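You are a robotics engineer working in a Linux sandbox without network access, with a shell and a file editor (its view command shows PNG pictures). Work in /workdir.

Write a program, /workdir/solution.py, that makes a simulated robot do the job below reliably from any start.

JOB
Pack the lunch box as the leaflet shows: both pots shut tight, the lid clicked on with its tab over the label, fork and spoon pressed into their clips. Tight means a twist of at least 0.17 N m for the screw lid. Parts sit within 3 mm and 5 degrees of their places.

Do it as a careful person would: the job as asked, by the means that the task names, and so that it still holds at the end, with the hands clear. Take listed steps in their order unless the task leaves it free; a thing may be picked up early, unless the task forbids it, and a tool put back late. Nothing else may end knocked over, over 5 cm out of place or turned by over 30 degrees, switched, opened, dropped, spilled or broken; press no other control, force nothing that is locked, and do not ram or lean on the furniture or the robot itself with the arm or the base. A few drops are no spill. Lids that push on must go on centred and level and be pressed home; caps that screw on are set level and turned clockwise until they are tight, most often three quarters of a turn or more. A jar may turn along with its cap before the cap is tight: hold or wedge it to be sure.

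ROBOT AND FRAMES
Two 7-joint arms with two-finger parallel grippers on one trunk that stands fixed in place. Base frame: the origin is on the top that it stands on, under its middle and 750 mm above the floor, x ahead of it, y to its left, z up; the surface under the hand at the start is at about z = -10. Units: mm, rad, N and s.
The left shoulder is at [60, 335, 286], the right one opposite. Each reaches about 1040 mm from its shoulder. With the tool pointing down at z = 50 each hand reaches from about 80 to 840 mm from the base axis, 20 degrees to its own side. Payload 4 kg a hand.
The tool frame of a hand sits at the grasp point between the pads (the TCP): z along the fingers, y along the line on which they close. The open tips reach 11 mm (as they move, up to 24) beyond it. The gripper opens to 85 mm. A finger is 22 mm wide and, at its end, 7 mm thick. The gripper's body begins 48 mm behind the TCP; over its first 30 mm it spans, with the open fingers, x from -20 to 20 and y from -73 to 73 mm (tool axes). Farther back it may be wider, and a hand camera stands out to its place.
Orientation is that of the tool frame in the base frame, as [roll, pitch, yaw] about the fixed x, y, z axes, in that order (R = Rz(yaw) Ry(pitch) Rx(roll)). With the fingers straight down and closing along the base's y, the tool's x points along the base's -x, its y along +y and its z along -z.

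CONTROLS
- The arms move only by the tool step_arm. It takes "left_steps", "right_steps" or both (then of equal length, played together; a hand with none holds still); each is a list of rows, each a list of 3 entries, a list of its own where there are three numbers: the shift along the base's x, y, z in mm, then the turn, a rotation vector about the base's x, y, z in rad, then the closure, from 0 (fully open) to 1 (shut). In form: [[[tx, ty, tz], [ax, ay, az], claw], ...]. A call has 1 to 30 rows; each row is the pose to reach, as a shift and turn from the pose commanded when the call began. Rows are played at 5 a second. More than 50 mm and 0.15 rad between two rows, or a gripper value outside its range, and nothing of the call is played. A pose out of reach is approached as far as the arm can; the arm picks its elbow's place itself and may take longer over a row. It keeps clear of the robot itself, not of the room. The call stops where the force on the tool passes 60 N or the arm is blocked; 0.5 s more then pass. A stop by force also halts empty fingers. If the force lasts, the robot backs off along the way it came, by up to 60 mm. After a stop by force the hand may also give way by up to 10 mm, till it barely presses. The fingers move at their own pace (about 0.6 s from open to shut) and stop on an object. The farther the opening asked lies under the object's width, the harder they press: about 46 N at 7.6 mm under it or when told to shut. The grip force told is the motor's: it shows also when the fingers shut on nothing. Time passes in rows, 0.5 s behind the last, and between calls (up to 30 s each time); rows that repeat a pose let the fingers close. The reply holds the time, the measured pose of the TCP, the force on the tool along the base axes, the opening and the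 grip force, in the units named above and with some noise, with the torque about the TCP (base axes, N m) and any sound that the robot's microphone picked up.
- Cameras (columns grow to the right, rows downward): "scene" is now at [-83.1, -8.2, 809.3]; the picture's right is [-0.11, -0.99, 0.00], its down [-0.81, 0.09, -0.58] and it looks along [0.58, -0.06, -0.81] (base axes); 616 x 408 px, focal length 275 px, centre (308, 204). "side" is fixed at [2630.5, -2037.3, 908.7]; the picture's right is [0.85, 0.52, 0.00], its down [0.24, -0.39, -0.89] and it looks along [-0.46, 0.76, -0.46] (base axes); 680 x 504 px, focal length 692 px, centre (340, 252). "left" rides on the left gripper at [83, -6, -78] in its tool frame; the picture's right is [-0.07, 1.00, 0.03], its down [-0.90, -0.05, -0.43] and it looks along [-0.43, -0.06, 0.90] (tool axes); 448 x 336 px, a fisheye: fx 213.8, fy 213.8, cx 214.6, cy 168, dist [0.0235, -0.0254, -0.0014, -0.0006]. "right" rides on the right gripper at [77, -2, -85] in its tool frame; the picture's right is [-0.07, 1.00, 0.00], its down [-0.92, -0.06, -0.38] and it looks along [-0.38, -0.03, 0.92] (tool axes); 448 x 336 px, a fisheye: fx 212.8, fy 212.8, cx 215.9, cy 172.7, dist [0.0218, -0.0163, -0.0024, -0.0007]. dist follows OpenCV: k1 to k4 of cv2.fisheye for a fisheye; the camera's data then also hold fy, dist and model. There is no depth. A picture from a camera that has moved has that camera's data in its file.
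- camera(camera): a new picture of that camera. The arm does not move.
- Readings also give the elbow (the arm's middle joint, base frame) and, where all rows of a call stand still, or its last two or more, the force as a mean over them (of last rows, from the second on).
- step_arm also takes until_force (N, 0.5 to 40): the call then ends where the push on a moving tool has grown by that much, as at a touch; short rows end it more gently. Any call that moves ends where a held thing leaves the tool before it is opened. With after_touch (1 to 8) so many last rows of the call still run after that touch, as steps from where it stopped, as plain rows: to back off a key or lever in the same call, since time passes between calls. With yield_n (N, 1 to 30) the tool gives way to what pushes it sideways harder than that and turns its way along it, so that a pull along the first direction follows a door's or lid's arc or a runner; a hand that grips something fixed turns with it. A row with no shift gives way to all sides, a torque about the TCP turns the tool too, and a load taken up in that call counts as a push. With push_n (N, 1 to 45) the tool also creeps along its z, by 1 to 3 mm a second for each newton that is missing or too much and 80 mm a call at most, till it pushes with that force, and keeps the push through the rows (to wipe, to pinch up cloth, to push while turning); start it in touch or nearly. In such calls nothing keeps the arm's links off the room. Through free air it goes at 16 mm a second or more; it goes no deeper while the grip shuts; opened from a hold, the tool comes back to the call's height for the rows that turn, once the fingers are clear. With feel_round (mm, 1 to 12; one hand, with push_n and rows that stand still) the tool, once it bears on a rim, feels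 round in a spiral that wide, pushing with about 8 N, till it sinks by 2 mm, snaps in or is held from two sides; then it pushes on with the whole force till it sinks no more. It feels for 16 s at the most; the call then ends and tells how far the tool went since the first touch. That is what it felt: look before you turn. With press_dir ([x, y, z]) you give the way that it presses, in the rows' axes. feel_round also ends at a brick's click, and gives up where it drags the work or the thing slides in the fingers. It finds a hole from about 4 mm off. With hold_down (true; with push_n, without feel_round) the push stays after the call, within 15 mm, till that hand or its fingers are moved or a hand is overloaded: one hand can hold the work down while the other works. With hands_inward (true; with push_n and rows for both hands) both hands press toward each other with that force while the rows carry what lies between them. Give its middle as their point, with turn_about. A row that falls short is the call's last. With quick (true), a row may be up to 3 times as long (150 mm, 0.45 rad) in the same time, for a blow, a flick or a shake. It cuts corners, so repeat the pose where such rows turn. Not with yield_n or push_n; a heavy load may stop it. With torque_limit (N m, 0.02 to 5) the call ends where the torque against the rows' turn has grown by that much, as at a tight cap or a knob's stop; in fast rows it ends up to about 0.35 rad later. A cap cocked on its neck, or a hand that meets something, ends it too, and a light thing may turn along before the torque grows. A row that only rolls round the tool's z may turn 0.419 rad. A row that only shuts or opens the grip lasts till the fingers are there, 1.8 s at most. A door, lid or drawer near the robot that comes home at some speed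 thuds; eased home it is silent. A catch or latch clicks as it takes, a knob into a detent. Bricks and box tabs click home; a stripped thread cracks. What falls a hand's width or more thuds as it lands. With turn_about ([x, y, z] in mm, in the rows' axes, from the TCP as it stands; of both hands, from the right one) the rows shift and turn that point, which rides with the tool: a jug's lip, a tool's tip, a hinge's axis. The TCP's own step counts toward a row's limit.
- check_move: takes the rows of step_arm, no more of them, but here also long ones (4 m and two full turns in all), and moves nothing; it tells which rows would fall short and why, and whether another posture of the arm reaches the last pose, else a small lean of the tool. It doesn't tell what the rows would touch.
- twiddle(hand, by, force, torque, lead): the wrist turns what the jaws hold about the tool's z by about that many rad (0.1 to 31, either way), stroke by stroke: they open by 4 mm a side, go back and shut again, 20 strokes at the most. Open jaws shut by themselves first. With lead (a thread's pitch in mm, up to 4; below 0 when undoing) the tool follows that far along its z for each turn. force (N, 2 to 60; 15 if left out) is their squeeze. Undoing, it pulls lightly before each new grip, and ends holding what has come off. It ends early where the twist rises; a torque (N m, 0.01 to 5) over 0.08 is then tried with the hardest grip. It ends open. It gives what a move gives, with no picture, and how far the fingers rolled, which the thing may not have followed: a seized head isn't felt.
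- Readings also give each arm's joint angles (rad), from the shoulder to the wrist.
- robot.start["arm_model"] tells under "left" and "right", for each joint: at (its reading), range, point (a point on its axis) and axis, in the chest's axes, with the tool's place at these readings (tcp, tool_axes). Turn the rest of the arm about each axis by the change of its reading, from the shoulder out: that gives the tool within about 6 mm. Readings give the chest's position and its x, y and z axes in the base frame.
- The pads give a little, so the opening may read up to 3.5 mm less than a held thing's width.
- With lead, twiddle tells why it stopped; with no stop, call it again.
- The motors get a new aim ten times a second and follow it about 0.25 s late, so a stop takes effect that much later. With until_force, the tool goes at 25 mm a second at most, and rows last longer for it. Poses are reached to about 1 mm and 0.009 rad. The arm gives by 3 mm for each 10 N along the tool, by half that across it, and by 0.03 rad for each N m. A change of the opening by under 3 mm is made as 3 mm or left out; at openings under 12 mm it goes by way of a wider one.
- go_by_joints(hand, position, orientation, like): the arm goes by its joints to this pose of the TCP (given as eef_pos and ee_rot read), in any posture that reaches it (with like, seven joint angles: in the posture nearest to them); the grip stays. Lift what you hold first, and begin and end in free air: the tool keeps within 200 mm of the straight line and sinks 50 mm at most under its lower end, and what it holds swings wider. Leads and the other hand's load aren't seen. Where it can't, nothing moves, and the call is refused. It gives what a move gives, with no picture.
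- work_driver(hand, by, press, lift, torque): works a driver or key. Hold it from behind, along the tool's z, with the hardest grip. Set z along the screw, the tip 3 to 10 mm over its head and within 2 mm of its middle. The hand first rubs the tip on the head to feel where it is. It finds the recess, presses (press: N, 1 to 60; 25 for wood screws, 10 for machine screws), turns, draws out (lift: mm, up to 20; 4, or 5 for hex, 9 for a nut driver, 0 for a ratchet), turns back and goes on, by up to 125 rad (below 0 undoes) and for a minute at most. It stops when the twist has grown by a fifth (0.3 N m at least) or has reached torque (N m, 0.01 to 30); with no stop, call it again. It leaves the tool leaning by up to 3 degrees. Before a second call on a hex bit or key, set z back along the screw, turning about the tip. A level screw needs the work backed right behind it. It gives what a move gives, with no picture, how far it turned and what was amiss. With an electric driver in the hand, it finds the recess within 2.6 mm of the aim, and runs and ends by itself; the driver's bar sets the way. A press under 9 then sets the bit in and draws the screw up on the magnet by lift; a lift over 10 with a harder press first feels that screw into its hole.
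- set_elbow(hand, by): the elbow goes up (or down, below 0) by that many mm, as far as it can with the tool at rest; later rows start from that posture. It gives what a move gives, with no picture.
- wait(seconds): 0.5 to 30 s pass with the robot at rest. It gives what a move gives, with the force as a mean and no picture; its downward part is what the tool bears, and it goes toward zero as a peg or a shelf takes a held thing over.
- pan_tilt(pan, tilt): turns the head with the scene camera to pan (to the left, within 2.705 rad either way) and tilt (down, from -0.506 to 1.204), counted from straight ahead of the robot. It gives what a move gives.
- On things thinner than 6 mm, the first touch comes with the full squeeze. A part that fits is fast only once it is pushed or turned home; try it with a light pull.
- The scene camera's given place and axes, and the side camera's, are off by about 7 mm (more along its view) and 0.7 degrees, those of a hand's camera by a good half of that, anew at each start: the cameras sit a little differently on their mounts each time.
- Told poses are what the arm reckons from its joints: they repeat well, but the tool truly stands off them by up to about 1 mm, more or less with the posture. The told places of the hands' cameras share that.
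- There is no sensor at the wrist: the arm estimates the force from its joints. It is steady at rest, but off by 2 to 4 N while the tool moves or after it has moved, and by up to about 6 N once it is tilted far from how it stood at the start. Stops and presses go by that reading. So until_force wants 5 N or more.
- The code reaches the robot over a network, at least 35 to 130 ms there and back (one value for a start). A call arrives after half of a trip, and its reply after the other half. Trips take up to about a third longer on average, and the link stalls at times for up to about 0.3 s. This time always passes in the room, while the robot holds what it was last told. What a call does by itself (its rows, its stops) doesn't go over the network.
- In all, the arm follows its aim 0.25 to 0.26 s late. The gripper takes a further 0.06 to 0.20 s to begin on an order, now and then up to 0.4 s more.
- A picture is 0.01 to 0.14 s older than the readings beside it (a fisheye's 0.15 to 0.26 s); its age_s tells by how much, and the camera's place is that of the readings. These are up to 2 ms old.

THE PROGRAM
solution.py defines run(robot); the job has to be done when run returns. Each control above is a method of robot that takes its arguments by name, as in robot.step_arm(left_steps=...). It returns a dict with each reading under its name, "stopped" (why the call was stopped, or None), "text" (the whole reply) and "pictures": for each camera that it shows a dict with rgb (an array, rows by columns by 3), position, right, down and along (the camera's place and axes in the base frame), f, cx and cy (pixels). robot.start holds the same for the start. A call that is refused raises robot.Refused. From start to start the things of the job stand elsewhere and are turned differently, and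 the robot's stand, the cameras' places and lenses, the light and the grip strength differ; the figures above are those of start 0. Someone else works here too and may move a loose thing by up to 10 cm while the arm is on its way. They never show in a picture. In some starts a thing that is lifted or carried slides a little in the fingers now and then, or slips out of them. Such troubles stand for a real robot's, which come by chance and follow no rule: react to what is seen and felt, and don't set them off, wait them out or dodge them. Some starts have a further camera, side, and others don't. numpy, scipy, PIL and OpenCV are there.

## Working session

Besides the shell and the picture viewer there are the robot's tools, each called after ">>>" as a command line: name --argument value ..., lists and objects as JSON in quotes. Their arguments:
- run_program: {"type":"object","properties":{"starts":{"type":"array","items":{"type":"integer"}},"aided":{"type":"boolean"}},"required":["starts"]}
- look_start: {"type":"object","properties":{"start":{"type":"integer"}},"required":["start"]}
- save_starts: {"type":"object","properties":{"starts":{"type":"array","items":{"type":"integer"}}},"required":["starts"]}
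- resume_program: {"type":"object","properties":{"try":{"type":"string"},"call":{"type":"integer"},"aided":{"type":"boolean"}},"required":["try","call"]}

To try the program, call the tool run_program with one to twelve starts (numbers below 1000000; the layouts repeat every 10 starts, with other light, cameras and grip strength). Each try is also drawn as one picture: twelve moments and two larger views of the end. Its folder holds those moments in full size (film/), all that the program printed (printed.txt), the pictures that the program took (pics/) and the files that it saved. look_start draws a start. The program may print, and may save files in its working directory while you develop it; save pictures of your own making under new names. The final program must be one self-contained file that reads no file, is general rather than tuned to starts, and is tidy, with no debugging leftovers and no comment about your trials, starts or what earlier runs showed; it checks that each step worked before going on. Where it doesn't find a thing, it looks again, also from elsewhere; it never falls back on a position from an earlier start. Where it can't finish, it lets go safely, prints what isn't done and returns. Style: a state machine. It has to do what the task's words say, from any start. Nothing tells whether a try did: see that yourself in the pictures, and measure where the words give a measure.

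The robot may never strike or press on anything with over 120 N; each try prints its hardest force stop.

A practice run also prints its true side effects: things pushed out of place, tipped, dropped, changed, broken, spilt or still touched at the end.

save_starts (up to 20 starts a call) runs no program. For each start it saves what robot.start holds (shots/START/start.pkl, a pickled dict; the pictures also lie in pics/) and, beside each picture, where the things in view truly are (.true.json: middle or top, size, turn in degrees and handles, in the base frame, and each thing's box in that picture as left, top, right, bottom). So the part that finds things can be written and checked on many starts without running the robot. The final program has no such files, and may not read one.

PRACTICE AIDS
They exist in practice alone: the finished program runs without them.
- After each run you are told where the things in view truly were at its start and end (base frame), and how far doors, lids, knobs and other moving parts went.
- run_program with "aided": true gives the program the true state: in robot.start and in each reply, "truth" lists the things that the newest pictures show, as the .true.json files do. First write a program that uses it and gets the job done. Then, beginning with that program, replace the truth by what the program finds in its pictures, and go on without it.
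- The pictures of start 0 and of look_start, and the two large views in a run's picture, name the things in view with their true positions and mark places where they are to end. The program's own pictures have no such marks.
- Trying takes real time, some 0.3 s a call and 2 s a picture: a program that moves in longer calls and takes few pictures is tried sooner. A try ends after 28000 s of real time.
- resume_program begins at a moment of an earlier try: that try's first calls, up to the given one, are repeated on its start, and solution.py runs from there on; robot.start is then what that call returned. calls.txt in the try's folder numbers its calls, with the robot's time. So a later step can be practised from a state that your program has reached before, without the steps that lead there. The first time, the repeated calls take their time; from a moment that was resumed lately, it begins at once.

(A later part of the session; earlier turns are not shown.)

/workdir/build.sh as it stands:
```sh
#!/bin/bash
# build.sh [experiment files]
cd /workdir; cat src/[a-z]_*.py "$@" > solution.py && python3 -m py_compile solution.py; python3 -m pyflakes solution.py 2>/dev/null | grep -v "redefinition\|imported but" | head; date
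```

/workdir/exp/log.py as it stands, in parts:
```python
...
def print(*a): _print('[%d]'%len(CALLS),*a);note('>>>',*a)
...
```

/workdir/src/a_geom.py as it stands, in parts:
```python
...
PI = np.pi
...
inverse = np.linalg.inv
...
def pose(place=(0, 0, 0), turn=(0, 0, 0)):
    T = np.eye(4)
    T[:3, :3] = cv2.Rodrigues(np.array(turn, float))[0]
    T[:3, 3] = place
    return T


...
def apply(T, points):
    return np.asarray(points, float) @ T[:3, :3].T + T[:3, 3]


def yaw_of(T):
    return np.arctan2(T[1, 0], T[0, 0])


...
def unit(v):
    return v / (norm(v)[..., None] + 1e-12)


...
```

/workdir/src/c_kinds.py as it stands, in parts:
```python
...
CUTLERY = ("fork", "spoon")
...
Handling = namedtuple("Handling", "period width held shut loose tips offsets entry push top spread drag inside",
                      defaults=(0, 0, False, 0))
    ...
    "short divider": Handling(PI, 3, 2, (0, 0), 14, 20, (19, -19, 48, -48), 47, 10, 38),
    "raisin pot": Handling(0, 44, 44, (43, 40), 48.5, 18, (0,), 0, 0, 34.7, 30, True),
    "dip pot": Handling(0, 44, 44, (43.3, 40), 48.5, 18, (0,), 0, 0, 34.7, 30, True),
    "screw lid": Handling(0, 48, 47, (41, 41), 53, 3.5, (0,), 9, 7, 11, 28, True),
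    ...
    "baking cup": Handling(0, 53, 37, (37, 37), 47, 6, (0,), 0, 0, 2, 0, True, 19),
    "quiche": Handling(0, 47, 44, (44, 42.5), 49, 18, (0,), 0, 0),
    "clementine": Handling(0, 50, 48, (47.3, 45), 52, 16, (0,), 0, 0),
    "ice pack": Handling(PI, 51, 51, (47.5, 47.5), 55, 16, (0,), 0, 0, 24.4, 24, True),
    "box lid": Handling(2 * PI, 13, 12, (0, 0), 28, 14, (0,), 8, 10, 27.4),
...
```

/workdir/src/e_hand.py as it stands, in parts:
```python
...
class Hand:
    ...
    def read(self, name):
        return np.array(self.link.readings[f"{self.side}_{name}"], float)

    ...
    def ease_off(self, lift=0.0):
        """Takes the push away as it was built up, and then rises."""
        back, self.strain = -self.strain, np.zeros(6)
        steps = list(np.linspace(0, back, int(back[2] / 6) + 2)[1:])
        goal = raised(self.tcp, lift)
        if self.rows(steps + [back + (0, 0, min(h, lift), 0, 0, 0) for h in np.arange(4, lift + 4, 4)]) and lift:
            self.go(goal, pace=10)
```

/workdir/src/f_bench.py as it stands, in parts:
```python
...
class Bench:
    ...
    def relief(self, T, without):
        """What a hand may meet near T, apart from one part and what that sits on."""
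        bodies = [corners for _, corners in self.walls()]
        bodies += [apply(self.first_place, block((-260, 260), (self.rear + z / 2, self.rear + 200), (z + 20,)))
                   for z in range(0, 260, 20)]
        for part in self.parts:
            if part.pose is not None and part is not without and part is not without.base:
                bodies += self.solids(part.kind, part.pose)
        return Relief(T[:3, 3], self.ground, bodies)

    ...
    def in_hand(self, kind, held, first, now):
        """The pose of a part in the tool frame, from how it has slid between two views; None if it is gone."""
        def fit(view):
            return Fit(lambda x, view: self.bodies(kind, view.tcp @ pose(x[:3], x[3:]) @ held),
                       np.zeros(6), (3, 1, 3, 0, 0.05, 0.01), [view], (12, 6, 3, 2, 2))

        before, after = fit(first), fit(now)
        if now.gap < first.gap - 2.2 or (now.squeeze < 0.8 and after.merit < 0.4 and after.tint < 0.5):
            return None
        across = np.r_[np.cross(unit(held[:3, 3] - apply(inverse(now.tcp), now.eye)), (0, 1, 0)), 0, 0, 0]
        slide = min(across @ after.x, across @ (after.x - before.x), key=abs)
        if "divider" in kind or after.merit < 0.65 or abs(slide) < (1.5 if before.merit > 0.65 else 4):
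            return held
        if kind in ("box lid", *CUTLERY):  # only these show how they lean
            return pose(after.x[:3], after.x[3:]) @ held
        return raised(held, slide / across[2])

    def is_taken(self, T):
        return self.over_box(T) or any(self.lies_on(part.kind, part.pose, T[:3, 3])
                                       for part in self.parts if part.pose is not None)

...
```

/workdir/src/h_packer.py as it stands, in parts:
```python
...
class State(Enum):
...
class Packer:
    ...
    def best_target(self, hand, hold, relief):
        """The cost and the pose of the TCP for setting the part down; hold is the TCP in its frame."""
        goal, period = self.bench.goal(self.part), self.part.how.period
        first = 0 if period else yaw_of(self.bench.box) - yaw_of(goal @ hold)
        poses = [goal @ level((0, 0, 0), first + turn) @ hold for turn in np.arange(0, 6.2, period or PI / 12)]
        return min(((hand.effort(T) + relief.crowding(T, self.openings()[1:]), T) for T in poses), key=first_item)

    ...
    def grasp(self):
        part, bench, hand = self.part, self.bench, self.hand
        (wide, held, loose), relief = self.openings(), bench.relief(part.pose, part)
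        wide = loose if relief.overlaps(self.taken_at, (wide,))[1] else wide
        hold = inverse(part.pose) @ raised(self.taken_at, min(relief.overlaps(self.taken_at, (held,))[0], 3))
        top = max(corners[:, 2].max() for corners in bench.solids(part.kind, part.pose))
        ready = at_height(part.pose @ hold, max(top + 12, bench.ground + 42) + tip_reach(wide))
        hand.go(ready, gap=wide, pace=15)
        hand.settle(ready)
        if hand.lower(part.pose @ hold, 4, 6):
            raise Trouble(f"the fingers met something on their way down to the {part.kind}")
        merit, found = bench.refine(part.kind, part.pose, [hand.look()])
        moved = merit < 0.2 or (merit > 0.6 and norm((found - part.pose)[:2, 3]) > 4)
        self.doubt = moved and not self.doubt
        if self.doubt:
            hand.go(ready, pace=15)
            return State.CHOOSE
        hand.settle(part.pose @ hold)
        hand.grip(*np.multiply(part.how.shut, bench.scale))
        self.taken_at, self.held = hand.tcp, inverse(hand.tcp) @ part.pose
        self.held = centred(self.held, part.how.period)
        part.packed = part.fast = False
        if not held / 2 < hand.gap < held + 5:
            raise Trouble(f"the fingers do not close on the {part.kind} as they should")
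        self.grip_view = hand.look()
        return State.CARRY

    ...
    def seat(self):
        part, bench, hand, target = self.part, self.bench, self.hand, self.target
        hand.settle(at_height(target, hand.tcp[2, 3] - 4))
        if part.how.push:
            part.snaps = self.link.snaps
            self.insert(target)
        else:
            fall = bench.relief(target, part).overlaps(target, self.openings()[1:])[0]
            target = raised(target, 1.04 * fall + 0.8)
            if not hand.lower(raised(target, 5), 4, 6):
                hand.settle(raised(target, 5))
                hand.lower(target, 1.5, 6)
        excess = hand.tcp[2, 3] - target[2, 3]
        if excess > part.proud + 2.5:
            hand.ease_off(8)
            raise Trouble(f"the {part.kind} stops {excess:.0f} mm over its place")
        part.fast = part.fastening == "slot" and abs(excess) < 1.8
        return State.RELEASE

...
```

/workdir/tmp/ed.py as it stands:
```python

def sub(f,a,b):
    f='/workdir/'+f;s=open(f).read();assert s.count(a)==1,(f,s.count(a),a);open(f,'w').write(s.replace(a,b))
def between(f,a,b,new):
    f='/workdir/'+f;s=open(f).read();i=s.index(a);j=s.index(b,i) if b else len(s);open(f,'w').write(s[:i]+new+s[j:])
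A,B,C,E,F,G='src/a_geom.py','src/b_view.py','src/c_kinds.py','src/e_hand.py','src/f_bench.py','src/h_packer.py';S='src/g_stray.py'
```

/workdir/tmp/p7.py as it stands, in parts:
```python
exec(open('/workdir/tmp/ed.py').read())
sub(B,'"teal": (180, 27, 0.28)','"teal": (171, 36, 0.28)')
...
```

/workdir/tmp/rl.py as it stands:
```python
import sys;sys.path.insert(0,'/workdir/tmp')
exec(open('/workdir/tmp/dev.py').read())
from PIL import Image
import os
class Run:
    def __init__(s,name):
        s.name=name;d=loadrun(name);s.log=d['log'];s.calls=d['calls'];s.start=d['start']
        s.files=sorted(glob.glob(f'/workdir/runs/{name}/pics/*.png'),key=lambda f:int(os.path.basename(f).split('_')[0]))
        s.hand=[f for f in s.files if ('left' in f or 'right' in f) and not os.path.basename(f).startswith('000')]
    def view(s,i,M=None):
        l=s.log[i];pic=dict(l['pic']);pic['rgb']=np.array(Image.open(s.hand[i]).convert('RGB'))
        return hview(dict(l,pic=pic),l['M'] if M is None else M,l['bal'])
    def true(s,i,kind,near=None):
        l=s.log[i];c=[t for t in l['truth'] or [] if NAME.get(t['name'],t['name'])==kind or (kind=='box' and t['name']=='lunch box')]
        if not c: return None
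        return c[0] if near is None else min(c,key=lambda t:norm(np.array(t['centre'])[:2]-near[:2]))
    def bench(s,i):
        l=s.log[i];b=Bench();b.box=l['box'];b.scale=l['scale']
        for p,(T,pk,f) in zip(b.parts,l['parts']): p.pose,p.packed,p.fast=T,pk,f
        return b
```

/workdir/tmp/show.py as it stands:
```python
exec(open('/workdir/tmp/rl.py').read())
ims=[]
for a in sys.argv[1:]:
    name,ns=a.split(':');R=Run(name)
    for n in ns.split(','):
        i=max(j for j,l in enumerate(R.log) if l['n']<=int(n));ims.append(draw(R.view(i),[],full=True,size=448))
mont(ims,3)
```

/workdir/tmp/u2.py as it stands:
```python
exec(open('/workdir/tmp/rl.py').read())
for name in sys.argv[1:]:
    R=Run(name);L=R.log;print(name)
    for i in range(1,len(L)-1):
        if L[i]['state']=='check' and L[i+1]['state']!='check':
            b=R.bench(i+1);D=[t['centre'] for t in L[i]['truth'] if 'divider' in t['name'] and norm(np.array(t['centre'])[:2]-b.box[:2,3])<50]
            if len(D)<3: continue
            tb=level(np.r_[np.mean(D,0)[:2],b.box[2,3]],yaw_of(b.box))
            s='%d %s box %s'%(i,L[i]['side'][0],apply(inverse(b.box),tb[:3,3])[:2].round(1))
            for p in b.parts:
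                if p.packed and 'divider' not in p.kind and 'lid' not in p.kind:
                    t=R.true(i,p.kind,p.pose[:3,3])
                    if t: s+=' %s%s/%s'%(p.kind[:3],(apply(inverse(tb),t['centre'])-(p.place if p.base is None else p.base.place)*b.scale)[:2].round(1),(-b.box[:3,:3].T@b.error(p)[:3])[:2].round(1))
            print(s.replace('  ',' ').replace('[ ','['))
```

```bash
cd /workdir && for r in runs/01[6-9]* runs/02[01256]*; do echo "$(basename $r): $(grep -v 'Not in sight' $r/printed.txt | cut -c1-60 | tr '\n' ';' | cut -c1-230)"; done; for r in 026_start40 026_start44 026_start45; do python3 tmp/u2.py $r | tail -1 | cut -c1-600; done; rm -rf tmp/src_026; cp -r src tmp/src_026
```

```text
016_start0: [112] SEAT: the long divider stops 28 mm over its place;[539] SCREW: the screw lid still stands 2.2 mm high;[650] SCREW: the screw lid still stands 2.1 mm high;[756] SCREW: the screw lid still stands 2.1 mm high;[858] SCREW: the s
016_start11: [721] CARRY: the quiche has slipped from the fingers;[759] CARRY: the quiche has slipped from the fingers;[797] CARRY: the quiche has slipped from the fingers;[835] CARRY: the quiche has slipped from the fingers;[873] CARRY: the q
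016_start3: [814] CARRY: the ice pack has slipped from the fingers;[904] Not done: ice pack, clementine, box lid, fork, spoon;
016_start6: [624] The quiche is not at its place.;[770] Not done: baking cup, quiche, ice pack, clementine, bo;
017_start0: [99] Traceback (most recent call last):;  File "solution.py", line 1529, in run;    try: pk.run();         ~~~~~~^^;  File "solution.py", line 1033, in run;    state = getattr(self, state.name.lower())();  File "solution.py", line
017_start1: [96] Traceback (most recent call last):;  File "solution.py", line 1529, in run;    try: pk.run();         ~~~~~~^^;  File "solution.py", line 1033, in run;    state = getattr(self, state.name.lower())();  File "solution.py", line
017_start11: [99] Traceback (most recent call last):;  File "solution.py", line 1529, in run;    try: pk.run();         ~~~~~~^^;  File "solution.py", line 1033, in run;    state = getattr(self, state.name.lower())();  File "solution.py", line
017_start2: [100] Traceback (most recent call last):;  File "solution.py", line 1529, in run;    try: pk.run();         ~~~~~~^^;  File "solution.py", line 1033, in run;    state = getattr(self, state.name.lower())();  File "solution.py", lin
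017_start4: [101] Traceback (most recent call last):;  File "solution.py", line 1529, in run;    try: pk.run();         ~~~~~~^^;  File "solution.py", line 1033, in run;    state = getattr(self, state.name.lower())();  File "solution.py", lin
017_start5: [12] CALIBRATE: the left arm fell short by 51 mm;[23] CALIBRATE: the left arm fell short by 50 mm;[33] CALIBRATE: the left arm fell short by 54 mm;[43] CALIBRATE: the left arm fell short by 50 mm;[53] CALIBRATE: the left arm fell 
017_start7: [101] Traceback (most recent call last):;  File "solution.py", line 1529, in run;    try: pk.run();         ~~~~~~^^;  File "solution.py", line 1033, in run;    state = getattr(self, state.name.lower())();  File "solution.py", lin
017_start8: [100] Traceback (most recent call last):;  File "solution.py", line 1529, in run;    try: pk.run();         ~~~~~~^^;  File "solution.py", line 1033, in run;    state = getattr(self, state.name.lower())();  File "solution.py", lin
018_start5: [103] Not done: short divider, short divider, raisin pot, di;
019_start0: [875] The lunch box is packed.;
019_start1: [236] Not done: dip pot, screw lid, snap lid, baking cup, ba;
019_start2: [577] CARRY: the quiche has slipped from the fingers;[923] The lunch box is packed.;
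019_start4: [180] GRASP: the fingers met something on their way down to ;[608] CARRY: the quiche has slipped from the fingers;[645] Not done: baking cup, quiche, quiche, ice pack, clemen;
019_start5: [292] Not done: dip pot, screw lid, snap lid, baking cup, ba;
019_start7: [684] The short divider is not at its place.;[722] Not done: short divider, ice pack, clementine, box lid;
019_start8: [182] GRASP: the fingers met something on their way down to ;[497] CARRY: the baking cup has slipped from the fingers;[675] The baking cup is not at its place.;[675] ValueError: matmul: Input operand 0 does not have enou;
019_start9: [416] SNAP: the snap lid has not snapped in and stands 2.3 m;[817] The lunch box is packed.;
020_start0: [327] Not done: long divider, short divider, short divider, ;
020_start3: [319] Not done: long divider, short divider, short divider, ;
020_start7: [324] Not done: long divider, short divider, short divider, ;
021_start21: [50] FIND_LABEL: the box's label is not in sight;[98] FIND_LABEL: the box's label is not in sight;[147] FIND_LABEL: the box's label is not in sight;[197] FIND_LABEL: the box's label is not in sight;[246] FIND_LABEL: the box's labe
022_start21: [196] SEAT: the short divider stops 31 mm over its place;[1013] The lunch box is packed.;
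022_start22: [828] The lunch box is packed.;
022_start23: [228] SEAT: the short divider stops 19 mm over its place;[1074] The lunch box is packed.;
022_start24: [930] The lunch box is packed.;
022_start25: [928] The lunch box is packed.;
022_start26: [876] The lunch box is packed.;
022_start27: [901] The lunch box is packed.;
022_start28: [678] CARRY: the ice pack has slipped from the fingers;[941] The lunch box is packed.;
025_start40: [82] Not done: long divider, short divider, short divider, r;
025_start41: [143] SEAT: the short divider stops 25 mm over its place;[515] SEAT: the snap lid stops 13 mm over its place;[615] SEAT: the snap lid stops 13 mm over its place;[712] SEAT: the snap lid stops 13 mm over its place;[808] SEAT: the s
025_start42: [80] Not done: long divider, short divider, short divider, r;
025_start43: [463] SEAT: the snap lid stops 12 mm over its place;[560] SEAT: the snap lid stops 13 mm over its place;[648] SEAT: the snap lid stops 14 mm over its place;[1149] The lunch box is packed.;
026_start40: [867] The lunch box is packed.;
026_start42: [8] FIND_BOX: the box is not in sight;[16] FIND_BOX: the box is not in sight;[24] FIND_BOX: the box is not in sight;[32] FIND_BOX: the box is not in sight;[40] FIND_BOX: the box is not in sight;[48] FIND_BOX: the box is not in sig
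026_start44: [873] The lunch box is packed.;
026_start45: [873] The lunch box is packed.;
163 r box [-0.5 -0.1] rai[0.9 0.1]/[0. 0.2] dip[0.7 0.1]/[-0.2 0.9] bak[0.4 -0.5]/[-0.  0.7] bak[0.2 -0.5]/[0.1 -0.6] qui[0.4 -0.5]/[-0.2 -1.9] qui[0.2 -0.5]/[-0.3 1.1] ice[1. 0.8]/[1.1 0.9] cle[-0.3 -0.1]/[-0.8 0.1] for[-1. -44.]/[0.5 0.1] spo[-2.4 43.2]/[-0.1 0.3]
162 r box [0.3 0.5] rai[0.2 -0.2]/[0.2 0.1] dip[0.1 1.2]/[0.3 1.5] bak[-0.9 -0.4]/[-1.3 -0.4] bak[-0.2 -0.1]/[-0.7 -0.6] qui[-0.8 0.6]/[-0.1 0.4] qui[-1.4 -2. ]/[-0.1 -0.7] ice[0.1 0.1]/[0.2 -0.8] cle[-0.3 -0.4]/[-0.3 -0.2] for[-0.8 -44.6]/[0.4 0.2] spo[-2.4 43.3]/[0. -0.7]
159 r box [-0.5 0.2] rai[0.4 -0. ]/[-0.1 0.2] dip[-0.8 -0.9]/[-0.4 0.2] bak[-0.1 0.4]/[-0.6 -0.2] bak[0.9 0.2]/[1.4 0.3] qui[0.9 0.3]/[0.5 0.9] qui[0.9 0.2]/[-0.5 0.5] ice[0.4 0.6]/[0.1 0.3] cle[-0.6 0.7]/[-0.3 1. ] for[-1.1 -44.9]/[0.5 0.3] spo[-2.3 44.9]/[-0.7 -0.1]
```

```bash
cd /workdir && cat tmp/calls.py; python3 tmp/calls.py 022_start28 672 678; python3 tmp/calls.py 016_start3 808 814; python3 tmp/calls.py 019_start2 571 577; python3 tmp/calls.py 019_start4 602 608;  python3 tmp/calls.py 019_start8 492 497; grep -h "SLID" runs/02[256]*/trace.txt | cut -c1-200; python3 tmp/show.py 022_start28:678 016_start3:814 019_start2:577 019_start4:608 019_start8:497 016_start11:721
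```

```text
exec(open('/workdir/tmp/rl.py').read())
R=Run(sys.argv[1])
for n in range(int(sys.argv[2]),int(sys.argv[3])+1):
    c=R.calls[n-1];T=c['tcp'];Rm=T[:3,:3]
    if c['control']=='camera':
        l=[l for l in R.log if l['n']==n];s=''
        if l and l[0]['part'] is not None:
            l=l[0];k=Bench().parts[l['part']].kind;t=R.true(R.log.index(l) if 0 else [x['n'] for x in R.log].index(n),k,T[:3,3]);s=(l['state'],k,t and (t['centre'],t['yaw'],t['tilt']))
        print(n,'cam',s);continue
    print(n,'%.1f'%c['t'],c['side'][0],T[:3,3].round(1),'lean',np.degrees(Rm.T@UP)[:2].round(1),'F',(Rm.T@c['F']).round(1),'T',(Rm.T@c['T']).round(2),'g',c['gap'],c['ff'],'n',c['n'],*c['opts'].values(),(c['stopped'] or '')[11:60],' '.join(e for e in c['extra'] if 'heard' in e))
672 1038.9 l [445.8 341.8  42.2] lean [-0.1 -0.2] F [ 1.1 -0.5 -1.3] T [-0.03 -0.12 -0.19] g 67.1 0.1 n 1  
673 1040.5 l [445.9 341.8  42.1] lean [0.  0.3] F [ 1.6 -0.3 -1.3] T [-0.04 -0.25 -0.09] g 52.4 18.6 n 3  
674 cam ('grasp', 'ice pack', ([445.0, 342.0, 19.0], -15.0, 0))
675 1043.0 l [445.6 342.5 104.8] lean [0.  0.3] F [1.1 0.6 0. ] T [ 0.1  -0.17 -0.07] g 52.4 18.9 n 6  
676 1044.7 l [454.9 256.1 107.5] lean [ 0. -0.] F [ 0.9  0.9 -2.4] T [ 0.22 -0.02 -0.12] g 49.1 0.2 n 15 row 6 (left hand): the held thing left the tool;  
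677 1047.5 l [476.   67.6 114.4] lean [-0.1  0.3] F [ 0.1  0.3 -1.7] T [-0.02  0.04  0.  ] g 49.1 0.1 n 11  
678 cam ('carry', 'ice pack', ([452.0, 279.0, 19.0], 3.0, 0))
808 1179.8 l [586.  210.1  39.5] lean [-0.   0.1] F [ 1.2 -1.2  0.2] T [-0.22 -0.31  0.01] g 69.2 0.0 n 1  
809 1181.4 l [586.1 210.3  39.8] lean [-0.2 -0.2] F [ 0.7 -0.5 -0.2] T [-0.16 -0.21 -0.03] g 53.6 43.3 n 1  
810 cam ('grasp', 'ice pack', ([586.0, 210.0, 16.0], 54.0, 0))
811 1183.3 l [585.5 209.6 103.3] lean [-0.2 -0.2] F [1.4 0.  1.6] T [-0.06 -0.2  -0.05] g 53.6 43.4 n 6  
812 1187.4 l [509.1  35.4 113.2] lean [-0.2 -0.1] F [-1.3 -0.5 -0.5] T [-0.07  0.33 -0.05] g 47.2 0.1 n 19 row 17 (left hand): the held thing left the tool; 
813 1188.6 l [500.5  17.3 113.3] lean [-0.2 -0.1] F [-0.7 -0.7 -1.7] T [-0.09  0.23  0.05] g 47.2 0.0 n 3  
814 cam ('carry', 'ice pack', ([517.0, 51.0, 69.0], -61.0, 0))
571 871.7 l [565.  135.9  43.4] lean [-0.1 -0.1] F [-1.8 -1.9 -3.5] T [-0.23  0.1   0.21] g 43.6 14.5 n 1  
572 cam ('grasp', 'quiche', ([567.0, 135.0, 16.0], 3.0, 0))
573 872.9 l [565.  135.2  46.2] lean [-0.2 -0.1] F [-1.4 -0.6  1. ] T [-0.04  0.16  0.19] g 43.6 5.7 n 6 row 1 (left hand): the held thing left the tool;  
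574 874.0 l [564.8 136.2  68.3] lean [-0.1 -0.2] F [-1.5 -2.2  0.8] T [-0.3   0.24  0.22] g 43.6 0.0 n 6 row 3 (left hand): the held thing left the tool;  
575 875.3 l [565.2 135.9 105.8] lean [-0.1 -0.2] F [-0.1  0.   1.2] T [ 0.01 -0.03  0.2 ] g 43.6 0.0 n 4  
576 877.9 l [472.1 -84.6 113.7] lean [-0.   0.1] F [-0.6 -0.1 -1. ] T [0.07 0.05 0.17] g 43.6 0.0 n 10  
577 cam ('carry', 'quiche', ([567.0, 135.0, 16.0], 3.0, 0))
602 1005.4 l [500.4 -81.2  49.3] lean [-0.3 -0.1] F [ 0.7  0.2 -2.7] T [-0.14 -0.23  0.  ] g 50.4 0.0 n 1  
603 1006.6 l [500.8 -81.1  50.4] lean [ 0.  -0.3] F [-0.3  0.4 -3.8] T [-0.01 -0.34 -0.05] g 43.3 6.6 n 1  
604 cam ('grasp', 'quiche', ([502.0, -82.0, 23.0], -163.0, 0))
605 1008.5 l [500.6 -80.7  83.5] lean [-0.1 -0. ] F [ 1.9  0.  -2.1] T [-0.08 -0.33  0.36] g 44.3 0.0 n 6 row 4 (left hand): the held thing left the tool;  
606 1009.9 l [500.7 -81.3 106.6] lean [ 0.2 -0.3] F [-0.4  0.1 -1.6] T [-0.08  0.1   0.02] g 44.3 0.0 n 4  
607 1011.1 l [468.1 -57.3 115. ] lean [-0.  -0.1] F [ 1.9 -0.1 -2.5] T [-0.04 -0.44  0.14] g 44.3 0.0 n 3  
608 cam ('carry', 'quiche', ([501.0, -80.0, 23.0], -163.0, 0))
492 801.6 l [461.7 250.2  38.1] lean [ 0.2 -0. ] F [-0.7  0.8 -4. ] T [ 0.12 -0.19  0.09] g 36.1 3.5 n 1  
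493 cam ('grasp', 'baking cup', ([461.0, 251.0, 19.0], 98.0, 0))
494 803.8 l [461.8 249.9  97.8] lean [ 0.2 -0. ] F [0.1 1.1 0.8] T [0.03 0.22 0.21] g 35.0 0.1 n 6  
495 805.8 l [477.3  69.5 106.4] lean [ 0.  -0.1] F [ 1.3 -0.1  0.2] T [ 0.07 -0.14 -0.06] g 38.0 0.2 n 10 row 7 (left hand): the held thing left the tool;  
496 807.3 l [484.6  -7.8 110.7] lean [ 0.  -0.2] F [ 0.5 -0.  -0.4] T [-0.32 -0.15  0.1 ] g 38.0 0.0 n 4  
497 cam ('carry', 'baking cup', ([473.0, 166.0, 17.0], 98.0, 0))
 120  207.5    in hand SLID 0.98 [-0.5  0.5 -1.6  0.   0.4 -0. ] 0.75 [ 0.4 -0.8  2.7  0.  -3.4 -0.1] true-est [ 0.6 -0.8 -0.6] yaw -0.5 tilt 0 gap 2.8
 973 1369.7    in hand SLID 0.93 [-1.6  0.3  0.7  0.  -0.8  0. ] 0.89 [ 1.  -0.1  1.2  0.  -2.  -0.1] true-est [ 2.1 -0.2 -1.2] yaw 0.3 tilt 2 gap 11.6
 230  381.6    in hand SLID 1.00 [ 0.5  0.3  0.1  0.  -1.2 -0. ] 1.00 [ 6.7 -0.4 -2.6  0.  -6.9 -0. ] true-est [ 0.2 -1.  -0.9] yaw 0.0 tilt 0 gap 44.4
 682 1035.5    in hand SLID 0.92 [-0.2  0.3  0.6  0.  -0.1 -0.1] 0.91 [-0.4 -0.2  6.4  0.   0.   0.1] true-est [-0.1 -0.6  4.3] yaw 0.1 tilt 0 gap 13.2
 736 1110.1    in hand SLID 0.95 [-0.2  0.5 -0.5  0.   0.2  0.2] 0.93 [ 1.6  0.   3.   0.  -4.4  0.2] true-est [0.  0.1 3.5] yaw -0.3 tilt 5 gap 11.7
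 156  273.1    in hand SLID 0.99 [-0.3  0.1 -1.7  0.   0.1 -0. ] 0.89 [ 2.  -0.1  3.2  0.  -2.8 -0.1] true-est [ 0.4 -0.1 -0.6] yaw -0.3 tilt 0 gap 2.7
 268  432.0    in hand SLID 0.97 [-0.4  0.2 -2.2  0.  -0.   0. ] 0.84 [ 0.7  0.   2.5  0.  -2.  -0.4] true-est [ 0.5 -0.4  0.1] yaw 0.2 tilt 0 gap 2.7
 837 1213.2    in hand SLID 0.95 [ 0.8 -0.  -0.7  0.  -0.1 -0.2] 0.88 [ 1.5  1.1  1.   0.  -2.2 -0. ] true-est [0.4 1.2 1. ] yaw 0.3 tilt 2 gap 11.7
 678 1047.5    in hand SLID 0.97 [ 0.7  0.2 -1.3  0.   0.1 -0. ] 0.10 [ 5.4  2.4  0.2  0.  -0.4  0.1] true-est [213.9   7.   71.4] yaw 84.5 tilt 0 gap 49.1
 788 1219.5    in hand SLID 0.88 [-0.4  0.1  0.4  0.  -0.   0.3] 0.90 [-0.4 -0.2  5.   0.  -0.1  0.1] true-est [-0.8 -0.4  3.3] yaw 0.0 tilt 0 gap 13.7
 226  374.7    in hand SLID 0.95 [ 0.3  0.2 -0.3  0.   0.4 -0. ] 0.97 [ 6.  -0.1 -2.8  0.  -5.9 -0. ] true-est [ 0.1 -0.4 -0.5] yaw 0.0 tilt 0 gap 46.4
```

View /workdir/tmp/m.png

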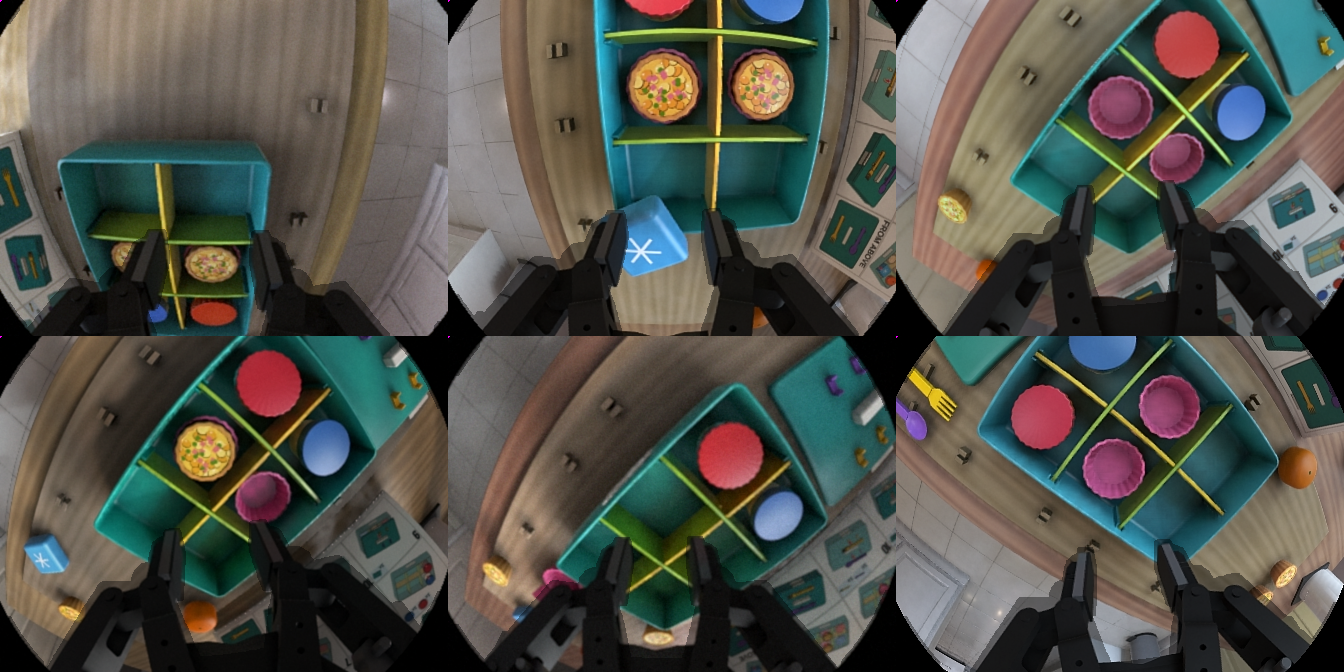

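```bash
cd /workdir && cat > tmp/e.py <<'E'
exec(open('/workdir/tmp/ed.py').read())
sub(C,'Handling(0, 44, 44, (43, 40), 48.5, 18,','Handling(0, 44, 44, (43, 40), 48.5, 13,')
sub(C,'Handling(0, 44, 44, (43.3, 40), 48.5, 18,','Handling(0, 44, 44, (43.3, 40), 48.5, 13,')
sub(C,'(44, 42.5), 49, 18,','(44, 42.5), 49, 14,')
sub(C,'(47.3, 45), 52, 16,','(47.3, 45), 52, 12,')
sub(C,'(47.5, 47.5), 55, 16,','(47.5, 47.5), 53.5, 11,')
sub(F,' and part is not without and part is not without.base:',' and part is not without:')
sub(F,'apart from one part and what that sits on.','apart from one part.')
between(F,'        across = np.r_[np.cross','    def is_taken','''        across = np.r_[np.cross(unit(held[:3, 3] - apply(inverse(now.tcp), now.eye)), (0, 1, 0)), 0, 0, 0]
        slide = min(abs(across @ after.x), abs(across @ (after.x - before.x)))
        clear = after.merit > 0.65 and slide > (1.5 if before.merit > 0.65 else 4)
        return pose(after.x[:3], after.x[3:]) @ held if clear and kind in ("box lid", *CUTLERY) else held

''')
sub(G,'        first = 0 if period else yaw_of(self.bench.box) - yaw_of(goal @ hold)','        first = PI / 4 * (self.part.kind == "ice pack") if period else yaw_of(self.bench.box) - yaw_of(goal @ hold)')
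sub(G,'(held,))[0], 3))','(held,))[0], 5))')
sub(G,'        if excess > part.proud + 2.5:\n            hand.ease_off(8)','        if excess > (part.proud + 2.5 if part.how.push else 7):\n            hand.ease_off(8)')
E
python3 tmp/e.py; cat > exp/only.py <<'E'

ONLY=[0,1,2,11,7,9,12,4]
_leaflet=leaflet
def leaflet():
    L=_leaflet();return [L[k] for k in ONLY]+[p for k,p in enumerate(L) if k not in ONLY]
_choose=Packer.choose
def choose(self):
    s=_choose(self)
    return State.FINISH if self.part and self.bench.parts.index(self.part)>=len(ONLY) else s
Packer.choose=choose
E
./build.sh exp/log.py exp/only.py; grep -h calibrate runs/02[256]*/trace.txt | awk '{print}' | grep -o "\] 1\.0[0-9][0-9]\|\] 0\.9[0-9][0-9]" | tr '\n' ' '; ls -d runs/02[256]* | tr '\n' ' '
```

```text
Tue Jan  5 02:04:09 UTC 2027
] 1.015 ] 1.011 ] 1.053 ] 1.018 ] 1.022 ] 0.996 ] 1.035 ] 1.028 ] 1.000 ] 1.015 ] 1.012 ] 1.053 ] 1.001 ] 1.016 ] 1.021 runs/022_start21 runs/022_start22 runs/022_start23 runs/022_start24 runs/022_start25 runs/022_start26 runs/022_start27 runs/022_start28 runs/025_start40 runs/025_start41 runs/025_start42 runs/025_start43 runs/026_start40 runs/026_start42 runs/026_start44 runs/026_start45 
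```

>>> run_program --starts '[40,46,47]' --aided true

```text
start 40: the program ran to its end; ended at 821 s after 458 calls; force stops 0; side effects: none; picture: runs/027_start40/film.png
truly, at the start (base frame, mm): long divider middle [362.0, -115.0, 21.0], turned -71.0 degrees; short divider middle [607.0, -219.0, 21.0], turned 76.0 degrees; short divider middle [596.0, -10.0, 21.0], turned -85.0 degrees; dip pot middle [364.0, 30.0, 19.0], turned 94.0 degrees; raisin pot middle [422.0, 194.0, 19.0], turned -100.0 degrees; baking cup middle [517.0, 42.0, 13.0], turned 94.0 degrees; mini quiche middle [580.0, 109.0, 15.0], turned -102.0 degrees; baking cup middle [511.0, 125.0, 13.0], turned 94.0 degrees; mini quiche middle [368.0, 103.0, 15.0], turned -149.0 degrees; clementine middle [483.0, 206.0, 21.0], turned 29.0 degrees; ice pack middle [349.0, 205.0, 14.0], turned -12.0 degrees; snap lid middle [422.0, 49.0, 7.0], turned -153.0 degrees; screw lid middle [438.0, 110.0, 7.0], turned 60.0 degrees; lunch box lid middle [460.0, -374.0, 16.0], turned -86.0 degrees; lunch fork middle [574.0, -383.0, 13.0], turned -76.0 degrees; lunch spoon middle [628.0, -373.0, 13.0], turned 94.0 degrees
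truly, at the end (base frame, mm): long divider middle [486.0, -129.0, 25.0], turned -86.0 degrees; short divider middle [484.0, -94.0, 25.0], turned 4.0 degrees; short divider middle [488.0, -164.0, 25.0], turned -176.0 degrees; dip pot middle [364.0, 30.0, 19.0], turned 94.0 degrees; raisin pot middle [422.0, 194.0, 19.0], turned -100.0 degrees; baking cup middle [517.0, 42.0, 13.0], turned 94.0 degrees; mini quiche middle [580.0, 109.0, 15.0], turned -102.0 degrees; baking cup middle [511.0, 125.0, 13.0], turned 94.0 degrees; mini quiche middle [368.0, 103.0, 15.0], turned -149.0 degrees; clementine middle [483.0, 206.0, 21.0], turned 29.0 degrees; ice pack middle [347.0, 206.0, 14.0], turned -10.0 degrees; snap lid middle [422.0, 49.0, 7.0], turned -153.0 degrees; screw lid middle [438.0, 110.0, 7.0], turned 60.0 degrees; lunch box lid middle [460.0, -373.0, 16.0], turned -86.0 degrees; lunch fork middle [574.0, -383.0, 13.0], turned -76.0 degrees; lunch spoon middle [628.0, -373.0, 13.0], turned 94.0 degrees
[195] SEAT: the ice pack stops 31 mm over its place
[248] SEAT: the ice pack stops 47 mm over its place
[298] SEAT: the ice pack stops 46 mm over its place
[349] SEAT: the ice pack stops 46 mm over its place
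[397] SEAT: the ice pack stops 31 mm over its place
[447] SEAT: the ice pack stops 46 mm over its place
[458] Not done: ice pack, baking cup, quiche, clementine, dip pot, raisin pot, screw lid, snap lid, baking cup, quiche, box lid, fork, spoon

start 46: the program ran to its end; ended at 811 s after 467 calls; force stops 0; side effects: none; picture: runs/027_start46/film.png
truly, at the start (base frame, mm): long divider middle [342.0, -123.0, 21.0], turned -53.0 degrees; short divider middle [559.0, -59.0, 21.0], turned 116.0 degrees; short divider middle [480.0, 109.0, 21.0], turned -50.0 degrees; dip pot middle [229.0, 200.0, 19.0], turned -152.0 degrees; raisin pot middle [187.0, 75.0, 19.0], turned 43.0 degrees; baking cup middle [371.0, 108.0, 13.0], turned 127.0 degrees; mini quiche middle [165.0, 157.0, 15.0], turned -122.0 degrees; baking cup middle [321.0, 175.0, 13.0], turned 127.0 degrees; mini quiche middle [394.0, 210.0, 15.0], turned -152.0 degrees; clementine middle [239.0, -7.0, 21.0], turned -141.0 degrees; ice pack middle [266.0, 253.0, 14.0], turned -38.0 degrees; snap lid middle [272.0, 122.0, 8.0], turned -16.0 degrees; screw lid middle [303.0, 43.0, 8.0], turned 31.0 degrees; lunch box lid middle [564.0, -274.0, 16.0], turned 133.0 degrees; lunch fork middle [649.0, -208.0, 13.0], turned 127.0 degrees; lunch spoon middle [700.0, -176.0, 13.0], turned 124.0 degrees
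truly, at the end (base frame, mm): long divider middle [435.0, -52.0, 25.0], turned -52.0 degrees; short divider middle [414.0, -24.0, 25.0], turned -142.0 degrees; short divider middle [456.0, -79.0, 25.0], turned 38.0 degrees; dip pot middle [229.0, 200.0, 19.0], turned -152.0 degrees; raisin pot middle [187.0, 75.0, 19.0], turned 43.0 degrees; baking cup middle [371.0, 108.0, 13.0], turned 127.0 degrees; mini quiche middle [165.0, 157.0, 15.0], turned -122.0 degrees; baking cup middle [321.0, 175.0, 13.0], turned 127.0 degrees; mini quiche middle [394.0, 210.0, 15.0], turned -152.0 degrees; clementine middle [239.0, -7.0, 21.0], turned -141.0 degrees; ice pack middle [326.0, 289.0, 14.0], turned -36.0 degrees; snap lid middle [272.0, 122.0, 8.0], turned -16.0 degrees; screw lid middle [303.0, 43.0, 8.0], turned 31.0 degrees; lunch box lid middle [564.0, -274.0, 16.0], turned 133.0 degrees; lunch fork middle [649.0, -208.0, 13.0], turned 127.0 degrees; lunch spoon middle [700.0, -176.0, 13.0], turned 124.0 degrees
[153] CARRY: the short divider has slipped from the fingers
[234] SEAT: the ice pack stops 46 mm over its place
[286] SEAT: the ice pack stops 51 mm over its place
[352] SEAT: the ice pack stops 46 mm over its place
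[404] SEAT: the ice pack stops 30 mm over its place
[456] SEAT: the ice pack stops 46 mm over its place
[467] Not done: ice pack, baking cup, quiche, clementine, dip pot, raisin pot, screw lid, snap lid, baking cup, quiche, box lid, fork, spoon

start 47: the program ran to its end; ended at 809 s after 451 calls; force stops 0; side effects: none; picture: runs/027_start47/film.png
truly, at the start (base frame, mm): long divider middle [332.0, -60.0, 25.0], turned -86.0 degrees; short divider middle [600.0, -119.0, 25.0], turned -73.0 degrees; short divider middle [584.0, 47.0, 25.0], turned -58.0 degrees; dip pot middle [354.0, 110.0, 24.0], turned 37.0 degrees; raisin pot middle [459.0, 330.0, 24.0], turned 132.0 degrees; baking cup middle [493.0, 146.0, 17.0], turned 96.0 degrees; mini quiche middle [571.0, 245.0, 19.0], turned -143.0 degrees; baking cup middle [484.0, 232.0, 17.0], turned 96.0 degrees; mini quiche middle [319.0, 308.0, 19.0], turned 173.0 degrees; clementine middle [319.0, 234.0, 26.0], turned -167.0 degrees; ice pack middle [397.0, 321.0, 18.0], turned 103.0 degrees; snap lid middle [428.0, 133.0, 11.0], turned 33.0 degrees; screw lid middle [417.0, 201.0, 11.0], turned 175.0 degrees; lunch box lid middle [446.0, -287.0, 20.0], turned 86.0 degrees; lunch fork middle [582.0, -279.0, 17.0], turned -83.0 degrees; lunch spoon middle [620.0, -280.0, 17.0], turned 96.0 degrees
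truly, at the end (base frame, mm): long divider middle [463.0, -34.0, 29.0], turned -84.0 degrees; short divider middle [467.0, -70.0, 29.0], turned -175.0 degrees; short divider middle [460.0, 2.0, 29.0], turned 5.0 degrees; dip pot middle [354.0, 110.0, 24.0], turned 37.0 degrees; raisin pot middle [459.0, 330.0, 24.0], turned 132.0 degrees; baking cup middle [493.0, 146.0, 17.0], turned 96.0 degrees; mini quiche middle [571.0, 245.0, 19.0], turned -143.0 degrees; baking cup middle [484.0, 232.0, 17.0], turned 96.0 degrees; mini quiche middle [319.0, 308.0, 19.0], turned 173.0 degrees; clementine middle [319.0, 234.0, 26.0], turned -167.0 degrees; ice pack middle [399.0, 321.0, 18.0], turned 102.0 degrees; snap lid middle [428.0, 133.0, 11.0], turned 33.0 degrees; screw lid middle [418.0, 201.0, 11.0], turned 175.0 degrees; lunch box lid middle [446.0, -287.0, 20.0], turned 86.0 degrees; lunch fork middle [582.0, -279.0, 17.0], turned -83.0 degrees; lunch spoon middle [620.0, -280.0, 17.0], turned 96.0 degrees
[192] SEAT: the ice pack stops 54 mm over its place
[243] SEAT: the ice pack stops 48 mm over its place
[287] CARRY: the ice pack has slipped from the fingers
[329] SEAT: the ice pack stops 48 mm over its place
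[384] SEAT: the ice pack stops 50 mm over its place
[439] SEAT: the ice pack stops 48 mm over its place
[451] Not done: ice pack, baking cup, quiche, clementine, dip pot, raisin pot, screw lid, snap lid, baking cup, quiche, box lid, fork, spoon
```

```bash
cd /workdir && python3 tmp/calls.py 027_start46 148 153; python3 tmp/calls.py 027_start47 281 287; sed -n '/slipped/,+9p' runs/027_start46/trace.txt | cut -c1-180
```

```text
148 258.5 l [539.7 -15.6  46.7] lean [ 0.4 -0. ] F [0.3 1.8 1.5] T [0.34 0.02 0.12] g 2.8 36.3 n 3  
149 cam ('grasp', 'short divider', ([560.0, -58.0, 21.0], 116.0, 0))
150 260.9 l [539.4 -15.3 107.5] lean [ 0.4 -0. ] F [0.4 1.5 1.5] T [ 0.28 -0.23  0.06] g 2.8 36.6 n 6  
151 262.2 l [493.5 -26.3 107.5] lean [ 0.1 -0. ] F [ 0.1 -0.9  0.7] T [-0.07 -0.06  0.12] g 0.0 32.6 n 14 row 5 (left hand): the held thing left the tool;  
152 264.9 l [375.8 -54.6 107.9] lean [0.1 0.1] F [-0.7 -0.8  1.3] T [-0.    0.18  0.05] g 0.0 33.2 n 11  
153 cam ('carry', 'short divider', ([456.0, -80.0, 25.0], 38.0, 0))
281 506.3 l [397.  322.1  37.1] lean [-0. -0.] F [ 0.7  0.5 -1.4] T [-0.06  0.1  -0.06] g 67.2 0.0 n 1  
282 507.9 l [397.  322.1  37.1] lean [-0. -0.] F [ 0.6  0.1 -1.5] T [-0.07  0.13 -0.05] g 53.2 19.5 n 3  
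283 cam ('grasp', 'raisin pot', ([459.0, 330.0, 24.0], 132.0, 0))
284 510.2 l [397.  321.9 100. ] lean [0.1 0.2] F [0.2 0.5 1.2] T [0.08 0.08 0.15] g 49.3 0.0 n 6 row 6 (left hand): the held thing left the tool;  
285 511.0 l [396.8 322.1 100.3] lean [0.1 0.2] F [0.2 0.4 1.3] T [0.03 0.1  0.12] g 49.3 0.0 n 1  
286 514.0 l [493.3  42.9  99.5] lean [-0.1 -0.5] F [ 0.2 -0.3 -1. ] T [-0.1  -0.02  0.06] g 49.3 0.0 n 12  
287 cam ('carry', 'raisin pot', ([459.0, 330.0, 24.0], 132.0, 0))
 153  264.9 >>> CARRY: the short divider has slipped from the fingers
 153  264.9 recover left 
 171  299.0 take_stock [('short divider', 'true-est [-0.2  1.1  0.6] yaw 0.2 tilt 0')]
 171  299.0 == LOCATE short divider
 176  318.5 locate right m 83 0 true-est [ 0.6  0.5 -0.6] yaw 0.0 tilt 0 gap 84.8 0.0 w -1.4
 187  329.4 grasp right m 88 true-est [ 1.1 -0.4 -0.6] yaw 0.0 tilt 0 gap 2.8 37.0 w -1.4
 190  334.8    in hand 0.91 [0.1 0.  0.2 0.  0.3 0.2] 0.81 [-0.8 -0.6  0.7  0.   1.4  0.3] true-est [ 1.8 -0.1 -0.5] yaw 0.3 tilt 0 gap 2.8
 191  336.2 carry right m 91 81 82 80
 200  349.3    met at 0.1 [-0.  0.]
 202  351.2 seat -> RELEASE d [-0.02  0.11  0.01] push 10.0 w -0.1 yaw -90
```

```bash
cd /workdir && python3 tmp/calls.py 027_start46 174 176; cat > tmp/t.py <<'E'
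exec(open('/workdir/tmp/rl.py').read())
for name,k,a,b in (('027_start46','short divider',140,180),('027_start47','ice pack',275,312),('027_start46','ice pack',210,460)):
    R=Run(name);last=None
    for l in R.log:
        if a<=l['n']<=b:
            c=[(t['centre'],t['yaw'],t['tilt']) for t in l['truth'] if t['name']==k and (k!='ice pack' or t['centre'][2]<30)]
            if c!=last and c: print(l['n'],l['state'],c);last=c
E
python3 tmp/t.py; python3 tmp/show.py 027_start46:149,153,176
```

```text
174 cam ('locate', 'short divider', ([551.0, -54.0, 21.0], 126.0, 0))
175 318.5 r [580.1 -92.6 113.4] lean [-0.1  0.2] F [-0.6  0.1  2.5] T [0.12 0.15 0.08] g 84.8 0.0 n 3  
176 cam ('locate', 'short divider', ([551.0, -54.0, 21.0], 126.0, 0))
144 grasp [([559.0, -59.0, 21.0], 116.0, 0), ([456.0, -80.0, 25.0], 38.0, 0)]
149 grasp [([560.0, -58.0, 21.0], 116.0, 0), ([456.0, -80.0, 25.0], 38.0, 0)]
153 carry [([551.0, -54.0, 21.0], 126.0, 0), ([456.0, -80.0, 25.0], 38.0, 0)]
275 locate [([398.0, 322.0, 18.0], 102.0, 0)]
287 carry [([398.0, 321.0, 18.0], 101.0, 0)]
211 check [([266.0, 253.0, 14.0], -38.0, 0)]
226 grasp [([265.0, 253.0, 14.0], -38.0, 0)]
246 take_stock [([266.0, 252.0, 14.0], -38.0, 0)]
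297 take_stock [([266.0, 253.0, 14.0], -39.0, 0)]
322 grasp [([327.0, 288.0, 14.0], -37.0, 0)]
394 grasp [([326.0, 289.0, 14.0], -37.0, 0)]
448 grasp [([326.0, 290.0, 14.0], -37.0, 0)]
```

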